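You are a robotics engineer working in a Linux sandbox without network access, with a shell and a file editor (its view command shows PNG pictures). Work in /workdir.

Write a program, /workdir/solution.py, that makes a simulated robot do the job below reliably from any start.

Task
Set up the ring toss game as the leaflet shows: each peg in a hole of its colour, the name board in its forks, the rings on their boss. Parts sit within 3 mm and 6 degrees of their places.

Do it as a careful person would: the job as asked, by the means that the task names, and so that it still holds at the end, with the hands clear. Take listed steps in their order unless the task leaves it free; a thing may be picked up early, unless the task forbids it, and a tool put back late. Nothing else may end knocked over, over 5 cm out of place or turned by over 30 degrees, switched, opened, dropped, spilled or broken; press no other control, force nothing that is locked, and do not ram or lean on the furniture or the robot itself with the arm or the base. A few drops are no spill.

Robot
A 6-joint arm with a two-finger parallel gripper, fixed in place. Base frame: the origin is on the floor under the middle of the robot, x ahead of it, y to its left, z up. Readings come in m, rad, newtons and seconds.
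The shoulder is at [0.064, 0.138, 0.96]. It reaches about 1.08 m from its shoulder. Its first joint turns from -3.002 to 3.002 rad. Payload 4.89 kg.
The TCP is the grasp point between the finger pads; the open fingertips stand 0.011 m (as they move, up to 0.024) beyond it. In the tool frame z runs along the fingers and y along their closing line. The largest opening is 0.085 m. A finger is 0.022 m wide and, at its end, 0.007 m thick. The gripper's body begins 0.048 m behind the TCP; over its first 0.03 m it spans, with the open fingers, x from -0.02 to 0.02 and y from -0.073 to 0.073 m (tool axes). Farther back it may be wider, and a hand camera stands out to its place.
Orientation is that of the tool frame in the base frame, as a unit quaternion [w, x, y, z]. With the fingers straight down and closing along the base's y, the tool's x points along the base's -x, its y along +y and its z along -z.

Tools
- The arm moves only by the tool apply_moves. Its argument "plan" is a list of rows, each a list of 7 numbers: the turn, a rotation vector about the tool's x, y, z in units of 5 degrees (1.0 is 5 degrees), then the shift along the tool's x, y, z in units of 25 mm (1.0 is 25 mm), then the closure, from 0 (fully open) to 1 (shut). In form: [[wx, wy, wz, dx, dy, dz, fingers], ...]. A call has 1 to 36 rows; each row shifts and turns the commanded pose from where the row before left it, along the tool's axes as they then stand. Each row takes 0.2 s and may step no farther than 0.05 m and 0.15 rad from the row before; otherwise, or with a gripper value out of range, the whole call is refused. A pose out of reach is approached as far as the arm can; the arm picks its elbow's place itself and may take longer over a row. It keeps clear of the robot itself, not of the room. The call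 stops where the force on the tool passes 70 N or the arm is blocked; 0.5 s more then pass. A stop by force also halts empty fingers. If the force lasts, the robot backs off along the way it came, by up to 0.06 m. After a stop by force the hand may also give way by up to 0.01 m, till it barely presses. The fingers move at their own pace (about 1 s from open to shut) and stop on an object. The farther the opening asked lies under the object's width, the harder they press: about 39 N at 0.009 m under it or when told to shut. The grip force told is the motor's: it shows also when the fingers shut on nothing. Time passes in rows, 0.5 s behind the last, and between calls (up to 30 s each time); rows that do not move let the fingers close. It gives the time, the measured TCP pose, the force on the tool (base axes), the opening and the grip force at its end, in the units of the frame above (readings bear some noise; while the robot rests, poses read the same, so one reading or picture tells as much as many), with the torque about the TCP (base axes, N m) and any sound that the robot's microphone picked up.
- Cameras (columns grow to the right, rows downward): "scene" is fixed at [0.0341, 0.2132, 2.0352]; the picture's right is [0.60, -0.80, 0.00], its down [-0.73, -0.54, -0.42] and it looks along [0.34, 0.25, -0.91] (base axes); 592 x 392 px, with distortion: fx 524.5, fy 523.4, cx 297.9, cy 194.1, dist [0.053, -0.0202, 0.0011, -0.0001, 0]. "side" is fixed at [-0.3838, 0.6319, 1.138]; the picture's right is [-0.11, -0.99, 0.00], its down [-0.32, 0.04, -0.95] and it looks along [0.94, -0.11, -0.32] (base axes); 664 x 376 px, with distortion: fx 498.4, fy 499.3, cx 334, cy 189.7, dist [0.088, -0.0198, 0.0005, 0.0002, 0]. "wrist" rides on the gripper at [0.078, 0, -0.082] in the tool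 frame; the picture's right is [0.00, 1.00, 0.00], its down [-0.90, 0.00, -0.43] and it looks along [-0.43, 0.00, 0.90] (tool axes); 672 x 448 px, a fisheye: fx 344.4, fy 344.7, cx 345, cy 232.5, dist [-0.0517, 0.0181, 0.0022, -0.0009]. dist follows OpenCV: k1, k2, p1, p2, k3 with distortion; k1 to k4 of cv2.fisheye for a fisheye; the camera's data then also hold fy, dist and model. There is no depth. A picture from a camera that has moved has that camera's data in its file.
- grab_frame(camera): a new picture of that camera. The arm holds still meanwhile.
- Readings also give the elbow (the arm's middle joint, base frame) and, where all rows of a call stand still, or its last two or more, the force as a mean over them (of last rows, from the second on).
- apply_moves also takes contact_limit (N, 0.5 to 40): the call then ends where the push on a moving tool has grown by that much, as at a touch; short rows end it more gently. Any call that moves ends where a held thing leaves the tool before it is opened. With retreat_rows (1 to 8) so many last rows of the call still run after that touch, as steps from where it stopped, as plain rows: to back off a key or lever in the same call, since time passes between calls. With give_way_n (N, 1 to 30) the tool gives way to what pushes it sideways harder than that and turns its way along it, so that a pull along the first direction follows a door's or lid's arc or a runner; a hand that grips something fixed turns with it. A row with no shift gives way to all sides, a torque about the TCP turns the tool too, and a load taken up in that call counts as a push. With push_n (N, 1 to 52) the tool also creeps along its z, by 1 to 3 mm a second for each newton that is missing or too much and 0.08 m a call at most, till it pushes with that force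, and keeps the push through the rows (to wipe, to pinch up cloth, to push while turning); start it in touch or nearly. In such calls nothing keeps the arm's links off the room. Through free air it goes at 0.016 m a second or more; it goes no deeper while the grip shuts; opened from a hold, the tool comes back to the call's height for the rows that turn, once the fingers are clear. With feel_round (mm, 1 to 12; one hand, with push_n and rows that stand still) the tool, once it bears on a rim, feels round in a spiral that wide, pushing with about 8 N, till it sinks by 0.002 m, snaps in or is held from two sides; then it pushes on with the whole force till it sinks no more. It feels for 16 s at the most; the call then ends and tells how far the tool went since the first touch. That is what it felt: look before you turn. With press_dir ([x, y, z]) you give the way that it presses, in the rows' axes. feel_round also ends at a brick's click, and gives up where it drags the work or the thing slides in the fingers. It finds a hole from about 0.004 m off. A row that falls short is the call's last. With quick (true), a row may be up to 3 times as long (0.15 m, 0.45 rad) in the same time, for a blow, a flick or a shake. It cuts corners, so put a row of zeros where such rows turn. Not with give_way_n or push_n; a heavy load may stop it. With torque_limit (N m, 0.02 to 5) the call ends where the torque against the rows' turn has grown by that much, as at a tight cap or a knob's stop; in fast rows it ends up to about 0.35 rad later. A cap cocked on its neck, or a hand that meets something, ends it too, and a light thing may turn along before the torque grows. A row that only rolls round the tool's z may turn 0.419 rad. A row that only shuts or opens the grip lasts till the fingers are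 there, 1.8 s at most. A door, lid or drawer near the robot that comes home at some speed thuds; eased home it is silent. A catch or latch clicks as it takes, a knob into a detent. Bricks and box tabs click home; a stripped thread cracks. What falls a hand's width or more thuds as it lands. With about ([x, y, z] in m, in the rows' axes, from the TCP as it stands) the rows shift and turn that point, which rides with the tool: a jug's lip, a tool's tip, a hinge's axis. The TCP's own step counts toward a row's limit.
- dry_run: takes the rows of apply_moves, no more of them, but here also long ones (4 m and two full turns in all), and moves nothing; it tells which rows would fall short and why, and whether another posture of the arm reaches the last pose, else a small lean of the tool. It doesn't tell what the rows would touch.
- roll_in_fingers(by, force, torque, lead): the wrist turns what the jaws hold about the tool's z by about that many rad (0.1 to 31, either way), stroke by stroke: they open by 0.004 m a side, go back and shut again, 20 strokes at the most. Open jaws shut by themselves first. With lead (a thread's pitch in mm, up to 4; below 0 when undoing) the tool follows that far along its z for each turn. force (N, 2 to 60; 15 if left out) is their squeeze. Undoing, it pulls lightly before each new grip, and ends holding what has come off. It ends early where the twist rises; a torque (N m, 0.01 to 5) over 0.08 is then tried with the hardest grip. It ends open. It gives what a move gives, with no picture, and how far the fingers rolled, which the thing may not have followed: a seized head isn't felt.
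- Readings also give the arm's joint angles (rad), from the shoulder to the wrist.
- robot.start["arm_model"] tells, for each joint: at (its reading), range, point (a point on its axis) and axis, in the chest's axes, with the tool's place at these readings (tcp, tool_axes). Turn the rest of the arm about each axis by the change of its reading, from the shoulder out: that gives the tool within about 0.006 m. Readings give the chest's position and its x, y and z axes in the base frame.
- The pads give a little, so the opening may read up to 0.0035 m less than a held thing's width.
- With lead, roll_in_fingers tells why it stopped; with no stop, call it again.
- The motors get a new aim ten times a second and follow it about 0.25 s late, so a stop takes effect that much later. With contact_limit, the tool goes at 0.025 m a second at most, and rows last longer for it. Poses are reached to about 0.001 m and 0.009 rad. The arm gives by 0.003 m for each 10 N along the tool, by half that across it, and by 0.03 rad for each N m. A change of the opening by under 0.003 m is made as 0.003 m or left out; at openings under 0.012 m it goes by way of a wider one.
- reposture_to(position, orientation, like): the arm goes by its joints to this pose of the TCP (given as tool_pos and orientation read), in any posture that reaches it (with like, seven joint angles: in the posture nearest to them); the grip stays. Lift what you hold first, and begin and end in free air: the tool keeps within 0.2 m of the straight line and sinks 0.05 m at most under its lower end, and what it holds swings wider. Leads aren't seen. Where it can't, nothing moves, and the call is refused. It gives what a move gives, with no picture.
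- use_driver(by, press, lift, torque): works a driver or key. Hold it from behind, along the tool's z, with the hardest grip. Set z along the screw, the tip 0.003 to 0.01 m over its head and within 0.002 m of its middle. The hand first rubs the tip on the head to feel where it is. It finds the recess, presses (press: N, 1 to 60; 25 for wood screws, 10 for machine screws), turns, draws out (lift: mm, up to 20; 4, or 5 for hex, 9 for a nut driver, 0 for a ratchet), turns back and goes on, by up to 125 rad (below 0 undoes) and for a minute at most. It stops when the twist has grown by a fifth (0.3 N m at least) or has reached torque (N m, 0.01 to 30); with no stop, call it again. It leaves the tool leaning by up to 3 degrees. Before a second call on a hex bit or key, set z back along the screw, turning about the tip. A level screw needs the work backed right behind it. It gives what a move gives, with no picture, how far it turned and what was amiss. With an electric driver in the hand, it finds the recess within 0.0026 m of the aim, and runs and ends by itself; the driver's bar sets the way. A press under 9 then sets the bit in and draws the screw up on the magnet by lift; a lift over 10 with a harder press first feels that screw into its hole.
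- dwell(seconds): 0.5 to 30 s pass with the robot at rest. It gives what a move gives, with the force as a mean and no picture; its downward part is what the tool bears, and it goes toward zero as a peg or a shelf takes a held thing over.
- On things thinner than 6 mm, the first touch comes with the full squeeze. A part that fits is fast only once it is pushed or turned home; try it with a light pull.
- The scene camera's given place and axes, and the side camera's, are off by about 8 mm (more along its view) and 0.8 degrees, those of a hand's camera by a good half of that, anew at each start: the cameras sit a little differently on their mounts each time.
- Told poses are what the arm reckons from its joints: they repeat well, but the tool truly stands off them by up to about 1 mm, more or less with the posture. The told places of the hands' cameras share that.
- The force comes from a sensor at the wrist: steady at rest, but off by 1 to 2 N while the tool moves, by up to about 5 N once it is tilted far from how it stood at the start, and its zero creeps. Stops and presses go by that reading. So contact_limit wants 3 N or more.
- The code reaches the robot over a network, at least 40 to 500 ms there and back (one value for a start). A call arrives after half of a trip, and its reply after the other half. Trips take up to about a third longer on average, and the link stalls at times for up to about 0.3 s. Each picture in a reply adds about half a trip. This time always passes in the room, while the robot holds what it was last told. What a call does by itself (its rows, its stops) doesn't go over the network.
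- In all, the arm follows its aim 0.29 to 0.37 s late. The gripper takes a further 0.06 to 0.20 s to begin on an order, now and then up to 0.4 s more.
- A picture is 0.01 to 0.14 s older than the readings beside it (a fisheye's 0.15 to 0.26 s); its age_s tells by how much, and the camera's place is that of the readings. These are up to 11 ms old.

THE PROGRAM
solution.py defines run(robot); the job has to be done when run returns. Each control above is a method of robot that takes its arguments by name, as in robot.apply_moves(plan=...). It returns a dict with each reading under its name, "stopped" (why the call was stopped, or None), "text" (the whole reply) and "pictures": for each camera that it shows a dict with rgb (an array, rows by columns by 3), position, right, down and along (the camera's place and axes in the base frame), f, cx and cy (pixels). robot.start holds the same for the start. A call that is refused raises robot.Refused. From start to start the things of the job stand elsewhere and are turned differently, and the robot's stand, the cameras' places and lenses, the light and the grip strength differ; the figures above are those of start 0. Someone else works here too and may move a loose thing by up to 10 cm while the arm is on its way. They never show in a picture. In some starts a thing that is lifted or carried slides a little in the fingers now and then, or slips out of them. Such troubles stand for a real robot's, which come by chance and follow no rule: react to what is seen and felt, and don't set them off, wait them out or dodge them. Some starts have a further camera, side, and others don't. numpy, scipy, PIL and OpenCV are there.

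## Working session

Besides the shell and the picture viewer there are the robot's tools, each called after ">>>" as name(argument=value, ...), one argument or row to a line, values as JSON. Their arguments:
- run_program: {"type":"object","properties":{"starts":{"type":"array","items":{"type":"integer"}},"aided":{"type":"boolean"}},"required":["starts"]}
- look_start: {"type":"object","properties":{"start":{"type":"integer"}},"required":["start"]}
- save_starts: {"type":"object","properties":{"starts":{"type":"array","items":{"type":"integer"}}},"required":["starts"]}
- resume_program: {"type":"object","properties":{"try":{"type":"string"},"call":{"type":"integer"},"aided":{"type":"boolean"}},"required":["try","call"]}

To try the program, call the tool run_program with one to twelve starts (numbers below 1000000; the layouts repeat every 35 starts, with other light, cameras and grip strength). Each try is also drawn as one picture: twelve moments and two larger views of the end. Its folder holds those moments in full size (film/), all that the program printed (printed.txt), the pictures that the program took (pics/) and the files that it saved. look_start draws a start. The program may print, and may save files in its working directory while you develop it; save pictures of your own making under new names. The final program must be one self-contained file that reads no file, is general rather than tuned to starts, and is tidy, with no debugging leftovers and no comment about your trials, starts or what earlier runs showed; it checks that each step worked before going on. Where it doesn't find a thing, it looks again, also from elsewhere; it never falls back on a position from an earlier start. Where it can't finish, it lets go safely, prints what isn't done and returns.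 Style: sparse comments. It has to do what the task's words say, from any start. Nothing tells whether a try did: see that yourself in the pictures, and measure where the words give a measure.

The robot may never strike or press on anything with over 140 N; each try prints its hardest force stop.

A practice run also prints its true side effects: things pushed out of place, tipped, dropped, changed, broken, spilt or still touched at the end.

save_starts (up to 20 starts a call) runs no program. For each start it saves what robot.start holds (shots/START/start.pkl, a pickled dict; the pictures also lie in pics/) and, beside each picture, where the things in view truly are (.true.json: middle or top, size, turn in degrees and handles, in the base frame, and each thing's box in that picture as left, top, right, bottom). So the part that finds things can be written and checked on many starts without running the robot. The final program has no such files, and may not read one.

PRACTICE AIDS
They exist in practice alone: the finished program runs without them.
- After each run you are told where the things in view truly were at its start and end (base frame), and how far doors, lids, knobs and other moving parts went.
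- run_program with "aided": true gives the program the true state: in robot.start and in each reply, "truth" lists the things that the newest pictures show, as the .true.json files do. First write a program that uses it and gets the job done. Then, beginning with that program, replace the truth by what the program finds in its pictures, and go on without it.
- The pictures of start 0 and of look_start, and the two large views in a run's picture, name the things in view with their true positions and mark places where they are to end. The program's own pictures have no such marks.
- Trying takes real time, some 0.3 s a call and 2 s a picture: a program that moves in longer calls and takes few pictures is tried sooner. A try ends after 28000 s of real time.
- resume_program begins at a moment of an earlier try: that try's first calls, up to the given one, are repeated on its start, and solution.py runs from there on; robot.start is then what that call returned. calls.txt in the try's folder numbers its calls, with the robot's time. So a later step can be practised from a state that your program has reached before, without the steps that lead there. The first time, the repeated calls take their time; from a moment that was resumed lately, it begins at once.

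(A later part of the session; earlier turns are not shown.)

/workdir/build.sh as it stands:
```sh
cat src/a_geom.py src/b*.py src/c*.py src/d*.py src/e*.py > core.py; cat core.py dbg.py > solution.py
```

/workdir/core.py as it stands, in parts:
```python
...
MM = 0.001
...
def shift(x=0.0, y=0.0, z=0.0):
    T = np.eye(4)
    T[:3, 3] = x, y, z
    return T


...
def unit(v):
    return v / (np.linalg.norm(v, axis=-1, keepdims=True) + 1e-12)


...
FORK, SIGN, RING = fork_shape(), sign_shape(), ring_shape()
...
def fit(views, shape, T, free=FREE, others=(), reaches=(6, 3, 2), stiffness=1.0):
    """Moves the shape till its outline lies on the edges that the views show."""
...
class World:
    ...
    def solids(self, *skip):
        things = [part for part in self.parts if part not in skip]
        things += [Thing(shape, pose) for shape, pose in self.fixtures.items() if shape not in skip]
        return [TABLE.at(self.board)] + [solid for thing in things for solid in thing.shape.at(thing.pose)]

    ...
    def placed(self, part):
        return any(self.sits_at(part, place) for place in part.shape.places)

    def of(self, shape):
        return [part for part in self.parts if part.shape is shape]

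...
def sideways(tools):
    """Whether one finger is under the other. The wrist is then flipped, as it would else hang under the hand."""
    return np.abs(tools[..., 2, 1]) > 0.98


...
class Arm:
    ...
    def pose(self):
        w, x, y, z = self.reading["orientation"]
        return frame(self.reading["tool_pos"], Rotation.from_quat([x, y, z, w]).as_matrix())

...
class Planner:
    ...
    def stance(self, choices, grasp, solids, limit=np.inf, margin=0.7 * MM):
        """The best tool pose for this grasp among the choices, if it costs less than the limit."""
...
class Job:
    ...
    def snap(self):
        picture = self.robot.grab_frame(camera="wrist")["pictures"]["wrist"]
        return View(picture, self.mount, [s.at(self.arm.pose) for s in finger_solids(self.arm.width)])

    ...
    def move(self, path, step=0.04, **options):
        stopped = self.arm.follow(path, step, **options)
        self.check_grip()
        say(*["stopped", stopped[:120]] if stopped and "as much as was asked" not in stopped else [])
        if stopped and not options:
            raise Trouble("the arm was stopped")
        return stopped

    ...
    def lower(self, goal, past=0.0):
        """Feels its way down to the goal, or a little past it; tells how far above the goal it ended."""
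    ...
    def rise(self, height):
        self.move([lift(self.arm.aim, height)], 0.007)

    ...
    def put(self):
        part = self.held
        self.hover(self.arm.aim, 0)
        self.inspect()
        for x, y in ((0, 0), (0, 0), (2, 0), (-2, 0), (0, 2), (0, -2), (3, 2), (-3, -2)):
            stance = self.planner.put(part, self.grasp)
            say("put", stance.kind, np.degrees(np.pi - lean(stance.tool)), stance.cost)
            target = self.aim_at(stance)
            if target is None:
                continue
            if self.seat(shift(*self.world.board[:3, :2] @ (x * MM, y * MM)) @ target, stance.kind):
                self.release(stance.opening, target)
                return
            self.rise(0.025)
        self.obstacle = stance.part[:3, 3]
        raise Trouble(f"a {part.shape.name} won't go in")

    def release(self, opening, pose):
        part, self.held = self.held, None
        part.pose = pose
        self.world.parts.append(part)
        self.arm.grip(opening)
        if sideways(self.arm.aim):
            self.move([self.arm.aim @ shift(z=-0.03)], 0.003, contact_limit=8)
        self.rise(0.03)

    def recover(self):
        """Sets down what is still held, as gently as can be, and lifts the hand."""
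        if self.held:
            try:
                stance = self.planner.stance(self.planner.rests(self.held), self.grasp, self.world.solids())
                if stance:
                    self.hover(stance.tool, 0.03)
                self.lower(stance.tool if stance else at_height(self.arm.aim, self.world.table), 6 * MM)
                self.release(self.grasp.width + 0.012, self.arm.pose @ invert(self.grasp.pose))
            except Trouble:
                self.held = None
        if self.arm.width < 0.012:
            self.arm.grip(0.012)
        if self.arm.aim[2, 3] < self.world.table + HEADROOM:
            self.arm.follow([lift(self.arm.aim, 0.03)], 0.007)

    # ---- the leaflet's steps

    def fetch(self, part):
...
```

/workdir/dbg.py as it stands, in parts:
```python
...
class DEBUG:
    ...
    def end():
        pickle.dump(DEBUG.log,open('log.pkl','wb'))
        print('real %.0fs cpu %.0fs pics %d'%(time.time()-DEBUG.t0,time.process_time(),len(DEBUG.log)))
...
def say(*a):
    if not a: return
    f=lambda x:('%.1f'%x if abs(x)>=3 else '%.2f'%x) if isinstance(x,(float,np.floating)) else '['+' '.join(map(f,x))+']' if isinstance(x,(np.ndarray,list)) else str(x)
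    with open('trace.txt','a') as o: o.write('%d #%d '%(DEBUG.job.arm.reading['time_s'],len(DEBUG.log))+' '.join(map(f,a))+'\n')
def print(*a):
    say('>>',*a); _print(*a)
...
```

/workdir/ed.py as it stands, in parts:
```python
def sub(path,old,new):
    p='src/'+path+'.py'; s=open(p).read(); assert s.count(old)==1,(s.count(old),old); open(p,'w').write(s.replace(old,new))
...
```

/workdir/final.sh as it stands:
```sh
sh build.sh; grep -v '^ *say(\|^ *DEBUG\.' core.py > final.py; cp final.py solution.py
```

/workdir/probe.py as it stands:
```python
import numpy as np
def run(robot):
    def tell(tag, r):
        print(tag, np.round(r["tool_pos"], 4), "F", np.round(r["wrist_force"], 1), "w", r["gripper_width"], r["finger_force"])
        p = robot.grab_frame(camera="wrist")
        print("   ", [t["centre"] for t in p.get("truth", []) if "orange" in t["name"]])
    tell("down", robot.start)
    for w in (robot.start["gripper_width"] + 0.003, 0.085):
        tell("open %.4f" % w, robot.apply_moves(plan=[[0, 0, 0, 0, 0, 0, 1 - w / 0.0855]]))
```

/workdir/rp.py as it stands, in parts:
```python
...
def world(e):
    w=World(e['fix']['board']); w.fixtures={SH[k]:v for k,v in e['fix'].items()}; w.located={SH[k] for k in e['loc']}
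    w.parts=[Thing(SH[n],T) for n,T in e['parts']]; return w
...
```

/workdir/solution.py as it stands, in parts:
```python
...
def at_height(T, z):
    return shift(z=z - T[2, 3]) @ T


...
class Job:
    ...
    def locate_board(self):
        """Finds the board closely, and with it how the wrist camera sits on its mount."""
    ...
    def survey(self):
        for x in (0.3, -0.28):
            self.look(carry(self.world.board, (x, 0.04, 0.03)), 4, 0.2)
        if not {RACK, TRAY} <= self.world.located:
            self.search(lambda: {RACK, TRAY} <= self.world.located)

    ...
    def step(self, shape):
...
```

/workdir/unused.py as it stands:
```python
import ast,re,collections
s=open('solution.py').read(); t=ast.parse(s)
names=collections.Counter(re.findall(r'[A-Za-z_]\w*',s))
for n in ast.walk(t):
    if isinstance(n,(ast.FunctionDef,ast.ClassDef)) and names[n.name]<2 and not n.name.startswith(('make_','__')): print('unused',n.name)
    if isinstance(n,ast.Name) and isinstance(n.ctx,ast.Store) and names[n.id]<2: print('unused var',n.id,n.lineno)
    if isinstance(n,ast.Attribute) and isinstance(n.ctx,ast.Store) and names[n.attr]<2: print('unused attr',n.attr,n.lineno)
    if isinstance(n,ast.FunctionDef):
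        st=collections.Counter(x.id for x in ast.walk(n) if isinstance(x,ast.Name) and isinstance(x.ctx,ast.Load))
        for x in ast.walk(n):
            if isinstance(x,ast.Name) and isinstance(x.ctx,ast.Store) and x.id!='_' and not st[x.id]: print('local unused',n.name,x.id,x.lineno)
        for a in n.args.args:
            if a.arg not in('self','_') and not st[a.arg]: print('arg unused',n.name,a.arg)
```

>>> resume_program(
  try="028_start1027",
  call=365,
  aided=true,
)

```text
start 1027: the program ran to its end; ended at 788 s after 3 calls; force stops 0; side effects: none; picture: runs/032_start1027/film.png
truly, at the start (base frame, m): ring toss board middle [0.357, 0.634, 0.754], turned -48.0 degrees; yellow peg middle [0.219, 0.82, 0.768], turned -45.0 degrees; blue peg middle [0.254, 0.856, 0.775], turned -45.0 degrees; red peg middle [0.112, 0.802, 0.752], turned -177.0 degrees; red peg middle [0.182, 0.734, 0.752], turned 48.0 degrees; yellow peg middle [0.184, 0.856, 0.768], turned -45.0 degrees; blue peg middle [0.219, 0.891, 0.775], turned -45.0 degrees; blue peg middle [0.184, 0.926, 0.775], turned -45.0 degrees; red peg middle [0.079, 0.833, 0.752], turned 116.0 degrees; yellow peg middle [0.148, 0.891, 0.768], turned -45.0 degrees; green fork post middle [0.567, 0.513, 0.765], turned 107.0 degrees; green fork post middle [0.65, 0.41, 0.766], turned -45.0 degrees; name board middle [0.668, 0.499, 0.758], turned -45.0 degrees; orange ring middle [0.505, 0.453, 0.734], turned -45.0 degrees; orange ring middle [0.563, 0.394, 0.734], turned -45.0 degrees; orange ring middle [0.622, 0.335, 0.734], turned -45.0 degrees
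truly, at the end (base frame, m): ring toss board middle [0.357, 0.634, 0.754], turned -48.0 degrees; yellow peg middle [0.326, 0.653, 0.77], turned -64.0 degrees; blue peg middle [0.222, 0.661, 0.777], turned -62.0 degrees; red peg middle [0.273, 0.605, 0.762], turned 166.0 degrees; red peg middle [0.276, 0.709, 0.762], turned 22.0 degrees; yellow peg middle [0.323, 0.55, 0.77], turned -78.0 degrees; blue peg middle [0.377, 0.598, 0.777], turned -73.0 degrees; blue peg middle [0.379, 0.702, 0.777], turned -56.0 degrees; red peg middle [0.43, 0.647, 0.762], turned 81.0 degrees; yellow peg middle [0.329, 0.757, 0.77], turned -76.0 degrees; green fork post middle [0.47, 0.676, 0.767], turned 132.0 degrees; green fork post middle [0.363, 0.795, 0.767], turned -48.0 degrees; name board middle [0.416, 0.736, 0.798], turned -48.0 degrees; orange ring middle [0.378, 0.495, 0.75], turned 22.0 degrees; orange ring middle [0.377, 0.494, 0.762], turned 24.0 degrees; orange ring middle [0.377, 0.494, 0.774], turned -3.0 degrees
down [0.377  0.4942 0.7857] F [0.1 0.3 1.5] w 0.0685 44.2
    [[0.378, 0.495, 0.75], [0.377, 0.494, 0.762], [0.377, 0.494, 0.774]]
open 0.0850 [0.3769 0.4942 0.7857] F [0.1 0.2 0.6] w 0.0845 0.1
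    [[0.378, 0.495, 0.75], [0.377, 0.494, 0.762], [0.377, 0.494, 0.774]]
```

```bash
cd /workdir && cp probe.py solution.py
```

```text
(no output)
```

>>> resume_program(
  try="028_start1028",
  call=390,
  aided=true,
)

```text
start 1028: the program ran to its end; ended at 933 s after 5 calls; force stops 0; side effects: none; picture: runs/033_start1028/film.png
truly, at the start (base frame, m): ring toss board middle [0.423, 0.641, 0.754], turned -46.0 degrees; yellow peg middle [0.29, 0.82, 0.768], turned -45.0 degrees; blue peg middle [0.325, 0.856, 0.775], turned -45.0 degrees; red peg middle [0.255, 0.785, 0.76], turned -45.0 degrees; red peg middle [0.268, 0.968, 0.752], turned 153.0 degrees; yellow peg middle [0.255, 0.856, 0.768], turned -45.0 degrees; blue peg middle [0.29, 0.891, 0.775], turned -45.0 degrees; blue peg middle [0.255, 0.926, 0.775], turned -45.0 degrees; red peg middle [0.349, 0.935, 0.728], turned 134.0 degrees; yellow peg middle [0.219, 0.891, 0.768], turned -45.0 degrees; green fork post middle [0.626, 0.524, 0.765], turned -159.0 degrees; green fork post middle [0.721, 0.41, 0.766], turned -45.0 degrees; name board middle [0.739, 0.499, 0.758], turned -45.0 degrees; orange ring middle [0.576, 0.453, 0.734], turned -45.0 degrees; orange ring middle [0.634, 0.394, 0.734], turned -45.0 degrees; orange ring middle [0.693, 0.335, 0.734], turned -45.0 degrees
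truly, at the end (base frame, m): ring toss board middle [0.423, 0.641, 0.754], turned -46.0 degrees; yellow peg middle [0.391, 0.556, 0.77], turned -81.0 degrees; blue peg middle [0.443, 0.605, 0.777], turned -80.0 degrees; red peg middle [0.496, 0.654, 0.762], turned -57.0 degrees; red peg middle [0.339, 0.609, 0.762], turned 172.0 degrees; yellow peg middle [0.392, 0.659, 0.77], turned -83.0 degrees; blue peg middle [0.288, 0.664, 0.777], turned -62.0 degrees; blue peg middle [0.443, 0.709, 0.777], turned -70.0 degrees; red peg middle [0.34, 0.713, 0.762], turned 88.0 degrees; yellow peg middle [0.392, 0.764, 0.77], turned -51.0 degrees; green fork post middle [0.425, 0.801, 0.767], turned -46.0 degrees; green fork post middle [0.536, 0.686, 0.767], turned -46.0 degrees; name board middle [0.48, 0.743, 0.798], turned -46.0 degrees; orange ring middle [0.447, 0.5, 0.75], turned 39.0 degrees; orange ring middle [0.447, 0.501, 0.762], turned 31.0 degrees; orange ring middle [0.445, 0.502, 0.774], turned 2.0 degrees
down [0.4464 0.5017 0.7859] F [ 1.4 -1.2  1.8] w 0.0676 46.1
    [[0.447, 0.5, 0.75], [0.447, 0.501, 0.762], [0.447, 0.502, 0.774]]
open 0.0706 [0.4463 0.5017 0.7859] F [ 1.2 -1.4  1.3] w 0.0703 0.2
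    [[0.447, 0.5, 0.75], [0.447, 0.501, 0.762], [0.445, 0.502, 0.774]]
open 0.0850 [0.4463 0.5017 0.7859] F [ 1.1 -1.4  1.3] w 0.0853 0.0
    [[0.447, 0.5, 0.75], [0.447, 0.501, 0.762], [0.445, 0.502, 0.774]]
```

>>> resume_program(
  try="028_start1035",
  call=410,
  aided=true,
)

```text
start 1035: the program ran to its end; ended at 1006 s after 5 calls; force stops 0; side effects: none; picture: runs/034_start1035/film.png
truly, at the start (base frame, m): ring toss board middle [0.328, 0.534, 0.754], turned -48.0 degrees; yellow peg middle [0.185, 0.719, 0.768], turned -47.0 degrees; blue peg middle [0.222, 0.753, 0.775], turned -47.0 degrees; red peg middle [0.198, 0.652, 0.743], turned -129.0 degrees; red peg middle [0.114, 0.619, 0.728], turned -46.0 degrees; yellow peg middle [0.151, 0.755, 0.768], turned -47.0 degrees; blue peg middle [0.187, 0.79, 0.775], turned -47.0 degrees; blue peg middle [0.153, 0.826, 0.775], turned -47.0 degrees; red peg middle [0.267, 0.717, 0.742], turned 39.0 degrees; yellow peg middle [0.117, 0.792, 0.768], turned -47.0 degrees; green fork post middle [0.543, 0.442, 0.739], turned 25.0 degrees; green fork post middle [0.615, 0.304, 0.766], turned -45.0 degrees; name board middle [0.633, 0.393, 0.758], turned -45.0 degrees; orange ring middle [0.47, 0.346, 0.734], turned -45.0 degrees; orange ring middle [0.528, 0.288, 0.734], turned -45.0 degrees; orange ring middle [0.587, 0.229, 0.734], turned -45.0 degrees
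truly, at the end (base frame, m): ring toss board middle [0.328, 0.534, 0.754], turned -48.0 degrees; yellow peg middle [0.294, 0.449, 0.77], turned -85.0 degrees; blue peg middle [0.348, 0.498, 0.777], turned -74.0 degrees; red peg middle [0.244, 0.505, 0.762], turned -27.0 degrees; red peg middle [0.4, 0.546, 0.762], turned -108.0 degrees; yellow peg middle [0.297, 0.553, 0.77], turned -59.0 degrees; blue peg middle [0.193, 0.56, 0.777], turned -62.0 degrees; blue peg middle [0.35, 0.601, 0.777], turned -77.0 degrees; red peg middle [0.246, 0.608, 0.762], turned 11.0 degrees; yellow peg middle [0.3, 0.657, 0.77], turned -70.0 degrees; green fork post middle [0.332, 0.694, 0.767], turned -48.0 degrees; green fork post middle [0.44, 0.576, 0.767], turned -47.0 degrees; name board middle [0.387, 0.634, 0.798], turned -48.0 degrees; orange ring middle [0.348, 0.393, 0.75], turned -58.0 degrees; orange ring middle [0.348, 0.393, 0.762], turned 25.0 degrees; orange ring middle [0.349, 0.393, 0.774], turned 0.0 degrees
down [0.3475 0.394  0.7865] F [-0.9  0.   0.7] w 0.0677 39.8
    [[0.348, 0.393, 0.75], [0.348, 0.393, 0.762], [0.348, 0.394, 0.774]]
open 0.0707 [0.3475 0.394  0.7865] F [-0.8  0.2 -0.5] w 0.0703 0.0
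    [[0.348, 0.393, 0.75], [0.348, 0.393, 0.762], [0.349, 0.393, 0.774]]
open 0.0850 [0.3475 0.394  0.7865] F [-1.   0.2 -0.5] w 0.0844 0.0
    [[0.348, 0.393, 0.75], [0.348, 0.393, 0.762], [0.349, 0.393, 0.774]]
```

```bash
cd /workdir && sh final.sh && cmp solution.py runs/028_start1034/solution.py && echo restored
```

```text
restored
```

```bash
cd /workdir && cat > probe.py <<'E'
import numpy as np, collections
def run(robot):
    def top():
        p = robot.grab_frame(camera="wrist")
        return np.array(max((t["centre"] for t in p["truth"] if "orange" in t["name"]), key=lambda c: c[2]))
    def grip(w):
        return robot.apply_moves(plan=[[0, 0, 0, 0, 0, 0, float(np.clip(1 - w / 0.0855, 0, 1))]])
    res = collections.defaultdict(list)
    home = top()
    for n in range(10):
        for name, steps in (("direct", ()), ("soft", (-0.002,)), ("soft+ease", (-0.002, 0.002)), ("ease", (0.003,))):
            grip(0)
            robot.apply_moves(plan=[[0, 0, 0, 0, 0, -0.16, 1], [0] * 6 + [1], [0] * 6 + [1]])
            r = robot.apply_moves(plan=[[0, 0, 0, 0, 0, 0.16, 1]] * 3 + [[0] * 6 + [1]] * 2, contact_limit=4)
            w = r["gripper_width"]
            for s in steps:
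                grip(w + s)
            grip(0.085)
            res[name].append("%.1f(%.1f)" % (np.linalg.norm((top() - home)[:2]) * 1000, w * 1000))
    for k, v in res.items():
        print(k, " ".join(v))
E
cp probe.py solution.py
```

```text
(no output)
```

>>> resume_program(
  try="028_start1028",
  call=390,
  aided=true,
)

```text
start 1028: the program ran to its end; ended at 1263 s after 241 calls; force stops 0; side effects: none; picture: runs/035_start1028/film.png
truly, at the start (base frame, m): ring toss board middle [0.423, 0.641, 0.754], turned -46.0 degrees; yellow peg middle [0.29, 0.82, 0.768], turned -45.0 degrees; blue peg middle [0.325, 0.856, 0.775], turned -45.0 degrees; red peg middle [0.255, 0.785, 0.76], turned -45.0 degrees; red peg middle [0.268, 0.968, 0.752], turned 153.0 degrees; yellow peg middle [0.255, 0.856, 0.768], turned -45.0 degrees; blue peg middle [0.29, 0.891, 0.775], turned -45.0 degrees; blue peg middle [0.255, 0.926, 0.775], turned -45.0 degrees; red peg middle [0.349, 0.935, 0.728], turned 134.0 degrees; yellow peg middle [0.219, 0.891, 0.768], turned -45.0 degrees; green fork post middle [0.626, 0.524, 0.765], turned -159.0 degrees; green fork post middle [0.721, 0.41, 0.766], turned -45.0 degrees; name board middle [0.739, 0.499, 0.758], turned -45.0 degrees; orange ring middle [0.576, 0.453, 0.734], turned -45.0 degrees; orange ring middle [0.634, 0.394, 0.734], turned -45.0 degrees; orange ring middle [0.693, 0.335, 0.734], turned -45.0 degrees
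truly, at the end (base frame, m): ring toss board middle [0.423, 0.641, 0.754], turned -46.0 degrees; yellow peg middle [0.391, 0.556, 0.77], turned -81.0 degrees; blue peg middle [0.443, 0.605, 0.777], turned -80.0 degrees; red peg middle [0.496, 0.654, 0.762], turned -57.0 degrees; red peg middle [0.339, 0.609, 0.762], turned 172.0 degrees; yellow peg middle [0.392, 0.659, 0.77], turned -83.0 degrees; blue peg middle [0.288, 0.664, 0.777], turned -62.0 degrees; blue peg middle [0.443, 0.709, 0.777], turned -70.0 degrees; red peg middle [0.34, 0.713, 0.762], turned 88.0 degrees; yellow peg middle [0.392, 0.764, 0.77], turned -51.0 degrees; green fork post middle [0.425, 0.801, 0.767], turned -46.0 degrees; green fork post middle [0.536, 0.686, 0.767], turned -46.0 degrees; name board middle [0.48, 0.743, 0.798], turned -46.0 degrees; orange ring middle [0.447, 0.5, 0.75], turned 39.0 degrees; orange ring middle [0.448, 0.501, 0.762], turned 31.0 degrees; orange ring middle [0.446, 0.501, 0.774], turned 2.0 degrees
direct 2.0(67.6) 2.2(67.6) 1.0(67.6) 1.4(67.6) 1.0(67.6) 1.0(67.6) 1.4(67.6) 1.4(67.6) 1.4(67.6) 1.4(67.6)
soft 1.0(67.6) 0.0(67.6) 1.0(67.6) 1.0(67.6) 1.0(67.6) 1.0(67.6) 1.0(67.6) 1.4(67.6) 1.4(67.6) 1.0(67.6)
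soft+ease 0.0(67.6) 1.0(67.6) 1.4(67.6) 1.0(67.6) 1.0(67.6) 1.0(67.6) 1.4(67.6) 1.0(67.6) 1.0(67.6) 1.4(67.6)
ease 1.0(67.6) 1.0(67.6) 1.4(67.6) 1.0(67.6) 1.0(67.6) 1.4(67.6) 1.4(67.6) 1.0(67.6) 1.0(67.6) 1.4(67.6)
```

```bash
cd /workdir && sh final.sh && cmp solution.py runs/028_start1034/solution.py && echo restored
```

```text
restored
```

```bash
cd /workdir && cat ed.py && python - <<'E'
from ed import *
sub('e_job','''                self.release(stance.opening, target)
                return
''','''                self.release(stance.opening, target)
                return
''')
sub('e_job','''        self.arm.grip(opening)
        if sideways(self.arm.aim):
            self.move([self.arm.aim @ shift(z=-0.03)], 0.003, contact_limit=8)
        self.rise(0.03)
''','''        self.arm.grip(opening)
        if part.shape is RING and self.world.placed(part):
            self.centre(part, opening)
        if sideways(self.arm.aim):
            self.move([self.arm.aim @ shift(z=-0.03)], 0.003, contact_limit=8)
        self.rise(0.03)

    def centre(self, ring, opening):
        """A ring has some play on the boss; one that ends to one side is gripped again and set right."""
        tool, others = self.arm.aim, self.world.solids(*self.world.of(RING))
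        for _ in range(3):
            seen = fit([self.snap()], RING, ring.pose, (0, 1), others, (12, 6, 2))
            error = (seen - ring.pose)[:3, 3]
            say("  centred", error @ tool[:3, :3] / MM, error / MM, ring.pose[:3, 3] / MM, DEBUG.rings())
            if not 1.6 * MM < np.linalg.norm(error) < 5 * MM:
                return
            along = unit(tool[:3, 0] * (1, 1, 0))
            self.move([shift(*along * (error @ along)) @ tool], 0.003)
            self.arm.grip(0)
            self.rise(3 * MM)
            self.lower(tool, 3 * MM)
            self.arm.grip(opening)
''')
E
cat dbg.py
```

```text
def sub(path,old,new):
    p='src/'+path+'.py'; s=open(p).read(); assert s.count(old)==1,(s.count(old),old); open(p,'w').write(s.replace(old,new))
def span(path,a,b,new):
    p='src/'+path+'.py'; s=open(p).read(); i=s.index(a); j=s.index(b,i) if b else len(s); open(p,'w').write(s[:i]+new+s[j:])


import pickle, time
class DEBUG:
    log=[]; lines=[]
    @staticmethod
    def start(job):
        DEBUG.job=job; DEBUG.t0=time.time(); r=job.robot; grab=r.grab_frame
        def g(**k):
            o=grab(**k); p=dict(o['pictures'][k['camera']]); p['rgb']=cv2.imencode('.png',np.ascontiguousarray(p['rgb']))[1]
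            w=job.world
            DEBUG.log.append(dict(pic=p,tool=job.arm.pose,width=job.arm.width,truth=o.get('truth'),mount=job.mount,t=job.arm.reading['time_s'],
              held=job.held and (job.held.shape.name,job.grasp.pose), fix=w and {k.name:v for k,v in w.fixtures.items()},loc=w and [k.name for k in w.located],parts=w and [(q.shape.name,q.pose) for q in w.parts]))
            return o
        class R:
            start=r.start; apply_moves=r.apply_moves; grab_frame=staticmethod(g); Refused=r.Refused
        job.robot=R
    @staticmethod
    def end():
        pickle.dump(DEBUG.log,open('log.pkl','wb'))
        print('real %.0fs cpu %.0fs pics %d'%(time.time()-DEBUG.t0,time.process_time(),len(DEBUG.log)))
_print=print
def say(*a):
    if not a: return
    f=lambda x:('%.1f'%x if abs(x)>=3 else '%.2f'%x) if isinstance(x,(float,np.floating)) else '['+' '.join(map(f,x))+']' if isinstance(x,(np.ndarray,list)) else str(x)
    with open('trace.txt','a') as o: o.write('%d #%d '%(DEBUG.job.arm.reading['time_s'],len(DEBUG.log))+' '.join(map(f,a))+'\n')
def print(*a):
    say('>>',*a); _print(*a)
_run=run
def run(robot):
    try: _run(robot)
    except Exception:
        DEBUG.end(); raise
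```

```bash
cd /workdir && python - <<'E'
from ed import *
sub('e_job','''        tool, others = self.arm.aim, self.world.solids(*self.world.of(RING))
''','''        tool = at_height(ring.pose @ self.grasp.pose, self.arm.aim[2, 3])
        others = self.world.solids(*self.world.of(RING))
''')
s=open('dbg.py').read()
if 'def rings' not in s:
    s=s.replace("    @staticmethod\n    def end():","    @staticmethod\n    def rings():\n        t=[np.array(x['centre'])*1000 for x in DEBUG.log[-1]['truth'] or [] if 'orange' in x['name'] and x['centre'][2]>0.745]\n        return max(t,key=lambda c:c[2]) if t else ''\n    @staticmethod\n    def end():")
    open('dbg.py','w').write(s)
E
sh build.sh; cat >> solution.py <<'E'

def work(self):
    self.locate_board(); self.survey(); self.step(RING)
Job.work=work
_seat=Job.seat; _rng=np.random.default_rng(int(time.time()))
def seat(self,target,kind):
    a=_rng.uniform(0,6.28); d=2.3*MM*np.array([np.cos(a),np.sin(a),0]); say('  forced',d/MM)
    return _seat(self,shift(*d)@target,kind)
Job.seat=seat
E
python -c "import ast;ast.parse(open('solution.py').read())"
```

```text
(no output)
```

>>> run_program(
  starts=[12,13,0,20],
  aided=true,
)

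```text
start 12: the program ran to its end; ended at 297 s after 128 calls; force stops 0; side effects: none; picture: runs/036_start12/film.png
truly, at the start (base frame, m): ring toss board middle [0.357, 0.634, 0.754], turned -48.0 degrees; yellow peg middle [0.219, 0.82, 0.768], turned -45.0 degrees; blue peg middle [0.255, 0.856, 0.775], turned -45.0 degrees; red peg middle [0.112, 0.802, 0.752], turned -177.0 degrees; red peg middle [0.182, 0.734, 0.752], turned 48.0 degrees; yellow peg middle [0.184, 0.856, 0.768], turned -45.0 degrees; blue peg middle [0.219, 0.891, 0.775], turned -45.0 degrees; blue peg middle [0.184, 0.926, 0.775], turned -45.0 degrees; red peg middle [0.079, 0.833, 0.752], turned 116.0 degrees; yellow peg middle [0.148, 0.891, 0.768], turned -45.0 degrees; green fork post middle [0.567, 0.513, 0.765], turned 106.0 degrees; green fork post middle [0.651, 0.41, 0.766], turned -45.0 degrees; name board middle [0.668, 0.499, 0.758], turned -45.0 degrees; orange ring middle [0.505, 0.453, 0.734], turned -45.0 degrees; orange ring middle [0.564, 0.394, 0.734], turned -45.0 degrees; orange ring middle [0.622, 0.335, 0.734], turned -45.0 degrees
truly, at the end (base frame, m): ring toss board middle [0.357, 0.634, 0.754], turned -48.0 degrees; yellow peg middle [0.219, 0.82, 0.768], turned -45.0 degrees; blue peg middle [0.255, 0.856, 0.775], turned -45.0 degrees; red peg middle [0.112, 0.802, 0.752], turned -177.0 degrees; red peg middle [0.182, 0.734, 0.752], turned 48.0 degrees; yellow peg middle [0.184, 0.856, 0.768], turned -45.0 degrees; blue peg middle [0.219, 0.891, 0.775], turned -45.0 degrees; blue peg middle [0.184, 0.926, 0.775], turned -45.0 degrees; red peg middle [0.079, 0.833, 0.752], turned 116.0 degrees; yellow peg middle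 [0.148, 0.891, 0.768], turned -45.0 degrees; green fork post middle [0.567, 0.513, 0.765], turned 106.0 degrees; green fork post middle [0.651, 0.41, 0.766], turned -45.0 degrees; name board middle [0.668, 0.499, 0.758], turned -45.0 degrees; orange ring middle [0.378, 0.493, 0.75], turned 5.0 degrees; orange ring middle [0.377, 0.492, 0.762], turned 14.0 degrees; orange ring middle [0.378, 0.494, 0.774], turned -20.0 degrees
Not done: fork, name board, blue peg, yellow peg, red peg.
real 308s cpu 30s pics 43

start 13: the program ran to its end; ended at 280 s after 120 calls; force stops 0; side effects: none; picture: runs/036_start13/film.png
truly, at the start (base frame, m): ring toss board middle [0.423, 0.641, 0.754], turned -46.0 degrees; yellow peg middle [0.29, 0.82, 0.768], turned -45.0 degrees; blue peg middle [0.325, 0.856, 0.775], turned -45.0 degrees; red peg middle [0.255, 0.785, 0.76], turned -45.0 degrees; red peg middle [0.268, 0.968, 0.752], turned 153.0 degrees; yellow peg middle [0.255, 0.856, 0.768], turned -45.0 degrees; blue peg middle [0.29, 0.891, 0.775], turned -45.0 degrees; blue peg middle [0.255, 0.926, 0.775], turned -45.0 degrees; red peg middle [0.349, 0.935, 0.728], turned 134.0 degrees; yellow peg middle [0.219, 0.891, 0.768], turned -45.0 degrees; green fork post middle [0.626, 0.524, 0.765], turned -159.0 degrees; green fork post middle [0.721, 0.41, 0.766], turned -45.0 degrees; name board middle [0.739, 0.499, 0.758], turned -45.0 degrees; orange ring middle [0.576, 0.453, 0.734], turned -45.0 degrees; orange ring middle [0.634, 0.394, 0.734], turned -45.0 degrees; orange ring middle [0.693, 0.335, 0.734], turned -45.0 degrees
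truly, at the end (base frame, m): ring toss board middle [0.423, 0.641, 0.754], turned -46.0 degrees; yellow peg middle [0.29, 0.82, 0.768], turned -45.0 degrees; blue peg middle [0.325, 0.856, 0.775], turned -45.0 degrees; red peg middle [0.255, 0.785, 0.76], turned -45.0 degrees; red peg middle [0.268, 0.968, 0.752], turned 153.0 degrees; yellow peg middle [0.255, 0.856, 0.768], turned -45.0 degrees; blue peg middle [0.29, 0.891, 0.775], turned -45.0 degrees; blue peg middle [0.255, 0.926, 0.775], turned -45.0 degrees; red peg middle [0.349, 0.935, 0.728], turned 134.0 degrees; yellow peg middle [0.219, 0.891, 0.768], turned -45.0 degrees; green fork post middle [0.626, 0.524, 0.765], turned -159.0 degrees; green fork post middle [0.721, 0.41, 0.766], turned -45.0 degrees; name board middle [0.739, 0.499, 0.758], turned -45.0 degrees; orange ring middle [0.446, 0.501, 0.75], turned 17.0 degrees; orange ring middle [0.448, 0.503, 0.762], turned 19.0 degrees; orange ring middle [0.447, 0.502, 0.774], turned -13.0 degrees
Not done: fork, name board, blue peg, yellow peg, red peg.
real 297s cpu 30s pics 42

start 0: the program ran to its end; ended at 297 s after 123 calls; force stops 0; side effects: none; picture: runs/036_start0/film.png
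truly, at the start (base frame, m): ring toss board middle [0.457, 0.528, 0.754], turned -48.0 degrees; yellow peg middle [0.325, 0.714, 0.768], turned -45.0 degrees; blue peg middle [0.36, 0.75, 0.775], turned -45.0 degrees; red peg middle [0.353, 0.847, 0.728], turned 122.0 degrees; red peg middle [0.254, 0.714, 0.76], turned -45.0 degrees; yellow peg middle [0.29, 0.75, 0.768], turned -45.0 degrees; blue peg middle [0.325, 0.785, 0.775], turned -45.0 degrees; blue peg middle [0.29, 0.82, 0.775], turned -45.0 degrees; red peg middle [0.227, 0.812, 0.752], turned -125.0 degrees; yellow peg middle [0.254, 0.785, 0.768], turned -45.0 degrees; green fork post middle [0.686, 0.375, 0.766], turned -45.0 degrees; green fork post middle [0.757, 0.304, 0.766], turned -45.0 degrees; name board middle [0.774, 0.393, 0.758], turned -45.0 degrees; orange ring middle [0.611, 0.347, 0.734], turned -45.0 degrees; orange ring middle [0.67, 0.288, 0.734], turned -45.0 degrees; orange ring middle [0.728, 0.229, 0.734], turned -45.0 degrees
truly, at the end (base frame, m): ring toss board middle [0.457, 0.528, 0.754], turned -48.0 degrees; yellow peg middle [0.325, 0.714, 0.768], turned -45.0 degrees; blue peg middle [0.36, 0.75, 0.775], turned -45.0 degrees; red peg middle [0.353, 0.847, 0.728], turned 122.0 degrees; red peg middle [0.254, 0.714, 0.76], turned -45.0 degrees; yellow peg middle [0.29, 0.75, 0.768], turned -45.0 degrees; blue peg middle [0.325, 0.785, 0.775], turned -45.0 degrees; blue peg middle [0.29, 0.82, 0.775], turned -45.0 degrees; red peg middle [0.227, 0.812, 0.752], turned -125.0 degrees; yellow peg middle [0.254, 0.785, 0.768], turned -45.0 degrees; green fork post middle [0.686, 0.375, 0.766], turned -45.0 degrees; green fork post middle [0.757, 0.304, 0.766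], turned -45.0 degrees; name board middle [0.774, 0.393, 0.758], turned -45.0 degrees; orange ring middle [0.478, 0.386, 0.75], turned -6.0 degrees; orange ring middle [0.477, 0.387, 0.762], turned 35.0 degrees; orange ring middle [0.477, 0.387, 0.774], turned -23.0 degrees
Not done: fork, name board, blue peg, yellow peg, red peg.
real 313s cpu 32s pics 42

start 20: the program ran to its end; ended at 282 s after 121 calls; force stops 0; side effects: none; picture: runs/036_start20/film.png
truly, at the start (base frame, m): ring toss board middle [0.328, 0.534, 0.754], turned -48.0 degrees; yellow peg middle [0.185, 0.719, 0.768], turned -47.0 degrees; blue peg middle [0.222, 0.753, 0.775], turned -47.0 degrees; red peg middle [0.198, 0.652, 0.743], turned -129.0 degrees; red peg middle [0.114, 0.619, 0.728], turned -46.0 degrees; yellow peg middle [0.151, 0.755, 0.768], turned -47.0 degrees; blue peg middle [0.187, 0.79, 0.775], turned -47.0 degrees; blue peg middle [0.153, 0.826, 0.775], turned -47.0 degrees; red peg middle [0.267, 0.717, 0.742], turned 39.0 degrees; yellow peg middle [0.117, 0.792, 0.768], turned -47.0 degrees; green fork post middle [0.543, 0.442, 0.739], turned 25.0 degrees; green fork post middle [0.615, 0.304, 0.766], turned -45.0 degrees; name board middle [0.633, 0.393, 0.758], turned -45.0 degrees; orange ring middle [0.47, 0.346, 0.734], turned -45.0 degrees; orange ring middle [0.528, 0.288, 0.734], turned -45.0 degrees; orange ring middle [0.587, 0.229, 0.734], turned -45.0 degrees
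truly, at the end (base frame, m): ring toss board middle [0.328, 0.534, 0.754], turned -48.0 degrees; yellow peg middle [0.185, 0.719, 0.768], turned -47.0 degrees; blue peg middle [0.222, 0.753, 0.775], turned -47.0 degrees; red peg middle [0.198, 0.652, 0.743], turned -129.0 degrees; red peg middle [0.114, 0.619, 0.728], turned -46.0 degrees; yellow peg middle [0.151, 0.755, 0.768], turned -47.0 degrees; blue peg middle [0.187, 0.79, 0.775], turned -47.0 degrees; blue peg middle [0.153, 0.826, 0.775], turned -47.0 degrees; red peg middle [0.267, 0.717, 0.742], turned 39.0 degrees; yellow peg middle [0.117, 0.792, 0.768], turned -47.0 degrees; green fork post middle [0.543, 0.442, 0.739], turned 25.0 degrees; green fork post middle [0.615, 0.304, 0.766], turned -45.0 degrees; name board middle [0.633, 0.393, 0.758], turned -45.0 degrees; orange ring middle [0.349, 0.393, 0.75], turned 11.0 degrees; orange ring middle [0.348, 0.394, 0.762], turned 18.0 degrees; orange ring middle [0.349, 0.394, 0.774], turned -12.0 degrees
Not done: fork, name board, blue peg, yellow peg, red peg.
real 309s cpu 32s pics 42
```

```bash
cd /workdir && sh final.sh; for d in $(ls -d runs/* | tail -4); do echo $d; grep 'forced\|centred\|>>\|stopped' $d/trace.txt; done
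```

```text
runs/036_start0
147 #21   forced [0.13 2.30 0.00]
154 #22   centred [-1.43 2.32 -0.00] [-0.47 2.68 0.00] [476.9 386.4 743.7] [477.0 389.0 750.0]
165 #23   centred [0.38 -0.07 0.00] [-0.24 -0.30 0.00] [476.9 386.4 743.7] [477.0 386.0 750.0]
205 #29   forced [-1.92 -1.26 0.00]
212 #30   centred [1.93 0.30 -0.01] [-1.65 -1.06 0.00] [476.7 386.6 755.7] [475.0 386.0 762.0]
222 #31   centred [-0.88 0.52 0.00] [0.31 0.97 0.00] [476.7 386.6 755.7] [477.0 387.0 762.0]
260 #37   forced [1.05 2.05 0.00]
267 #38   centred [-1.62 1.08 -0.00] [0.49 1.88 0.00] [476.8 386.4 767.7] [478.0 389.0 774.0]
277 #39   centred [-0.69 0.64 -0.00] [0.09 0.94 0.00] [476.8 386.4 767.7] [477.0 387.0 774.0]
297 #42 >> Not done: fork, name board, blue peg, yellow peg, red peg.
297 #42 >> real 313s cpu 32s pics 42
runs/036_start12
146 #21   forced [0.13 2.30 0.00]
153 #22   centred [-1.58 0.72 0.00] [0.26 1.72 0.00] [377.6 493.6 744.6] [378.0 495.0 750.0]
163 #23   centred [0.08 0.14 -0.00] [-0.16 0.01 0.00] [377.6 493.6 744.6] [377.0 493.0 750.0]
197 #29   forced [-1.92 -1.26 0.00]
205 #30   centred [1.89 0.97 0.00] [-1.84 -1.06 0.00] [377.5 493.5 756.6] [375.0 492.0 762.0]
214 #31   centred [1.36 0.39 0.00] [-1.07 -0.93 0.00] [377.5 493.5 756.6] [377.0 492.0 762.0]
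250 #37   forced [1.05 2.05 0.00]
257 #38   centred [-1.77 0.68 0.00] [0.40 1.85 0.00] [377.7 493.6 768.6] [378.0 495.0 774.0]
267 #39   centred [1.85 -0.42 -0.00] [-0.65 -1.78 0.00] [377.7 493.6 768.6] [377.0 491.0 774.0]
277 #40   centred [-0.48 0.38 0.00] [-0.06 0.61 0.00] [377.7 493.6 768.6] [378.0 494.0 774.0]
296 #43 >> Not done: fork, name board, blue peg, yellow peg, red peg.
296 #43 >> real 308s cpu 30s pics 43
runs/036_start13
141 #21   forced [0.13 2.30 0.00]
149 #22   centred [-0.72 2.06 0.00] [-1.38 1.69 0.00] [446.6 501.3 743.6] [445.0 503.0 750.0]
158 #23   centred [-0.12 0.57 0.00] [-0.42 0.40 0.00] [446.6 501.3 743.6] [446.0 501.0 750.0]
192 #29   forced [-1.92 -1.26 0.00]
199 #30   centred [2.31 1.28 0.00] [-2.29 -1.30 0.00] [446.7 501.4 755.6] [444.0 500.0 762.0]
208 #31   centred [0.37 1.13 0.00] [-1.16 0.27 0.00] [446.7 501.4 755.6] [446.0 502.0 762.0]
244 #37   forced [1.05 2.05 0.00]
251 #38   centred [-1.57 0.71 0.01] [0.21 1.71 0.00] [446.6 501.1 767.6] [447.0 502.0 774.0]
260 #39   centred [-0.59 -0.08 0.00] [0.37 0.46 0.00] [446.6 501.1 767.6] [447.0 502.0 774.0]
279 #42 >> Not done: fork, name board, blue peg, yellow peg, red peg.
279 #42 >> real 297s cpu 30s pics 42
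runs/036_start20
144 #21   forced [0.13 2.30 0.00]
152 #22   centred [-1.65 1.53 -0.00] [-0.39 2.21 0.00] [348.1 392.3 744.0] [348.0 395.0 750.0]
161 #23   centred [-0.37 0.02 -0.00] [0.19 0.32 0.00] [348.1 392.3 744.0] [348.0 393.0 750.0]
195 #29   forced [-1.92 -1.26 0.00]
202 #30   centred [2.29 0.86 -0.00] [-1.96 -1.46 0.00] [348.0 392.5 756.0] [346.0 391.0 762.0]
211 #31   centred [-1.01 0.23 0.00] [0.35 0.98 0.00] [348.0 392.5 756.0] [348.0 394.0 762.0]
246 #37   forced [1.05 2.05 0.00]
253 #38   centred [-1.86 -0.10 -0.00] [1.09 1.51 0.00] [348.2 392.4 768.0] [350.0 394.0 774.0]
262 #39   centred [-0.70 -0.08 -0.00] [0.45 0.54 0.00] [348.2 392.4 768.0] [349.0 394.0 774.0]
281 #42 >> Not done: fork, name board, blue peg, yellow peg, red peg.
281 #42 >> real 309s cpu 32s pics 42
```

```bash
cd /workdir && sh final.sh && python unused.py; awk 'length>120' solution.py | wc -l; grep -c 'say(\|DEBUG\|truth\|open(' solution.py; diff runs/028_start1034/solution.py solution.py
```

```text
0
0
1718a1719,1720
>         if part.shape is RING and self.world.placed(part):
>             self.centre(part, opening)
1721a1724,1739
> 
>     def centre(self, ring, opening):
>         """A ring has some play on the boss; one that ends to one side is gripped again and set right."""
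>         tool = at_height(ring.pose @ self.grasp.pose, self.arm.aim[2, 3])
>         others = self.world.solids(*self.world.of(RING))
>         for _ in range(3):
>             seen = fit([self.snap()], RING, ring.pose, (0, 1), others, (12, 6, 2))
>             error = (seen - ring.pose)[:3, 3]
>             if not 1.6 * MM < np.linalg.norm(error) < 5 * MM:
>                 return
>             along = unit(tool[:3, 0] * (1, 1, 0))
>             self.move([shift(*along * (error @ along)) @ tool], 0.003)
>             self.arm.grip(0)
>             self.rise(3 * MM)
>             self.lower(tool, 3 * MM)
>             self.arm.grip(opening)
```

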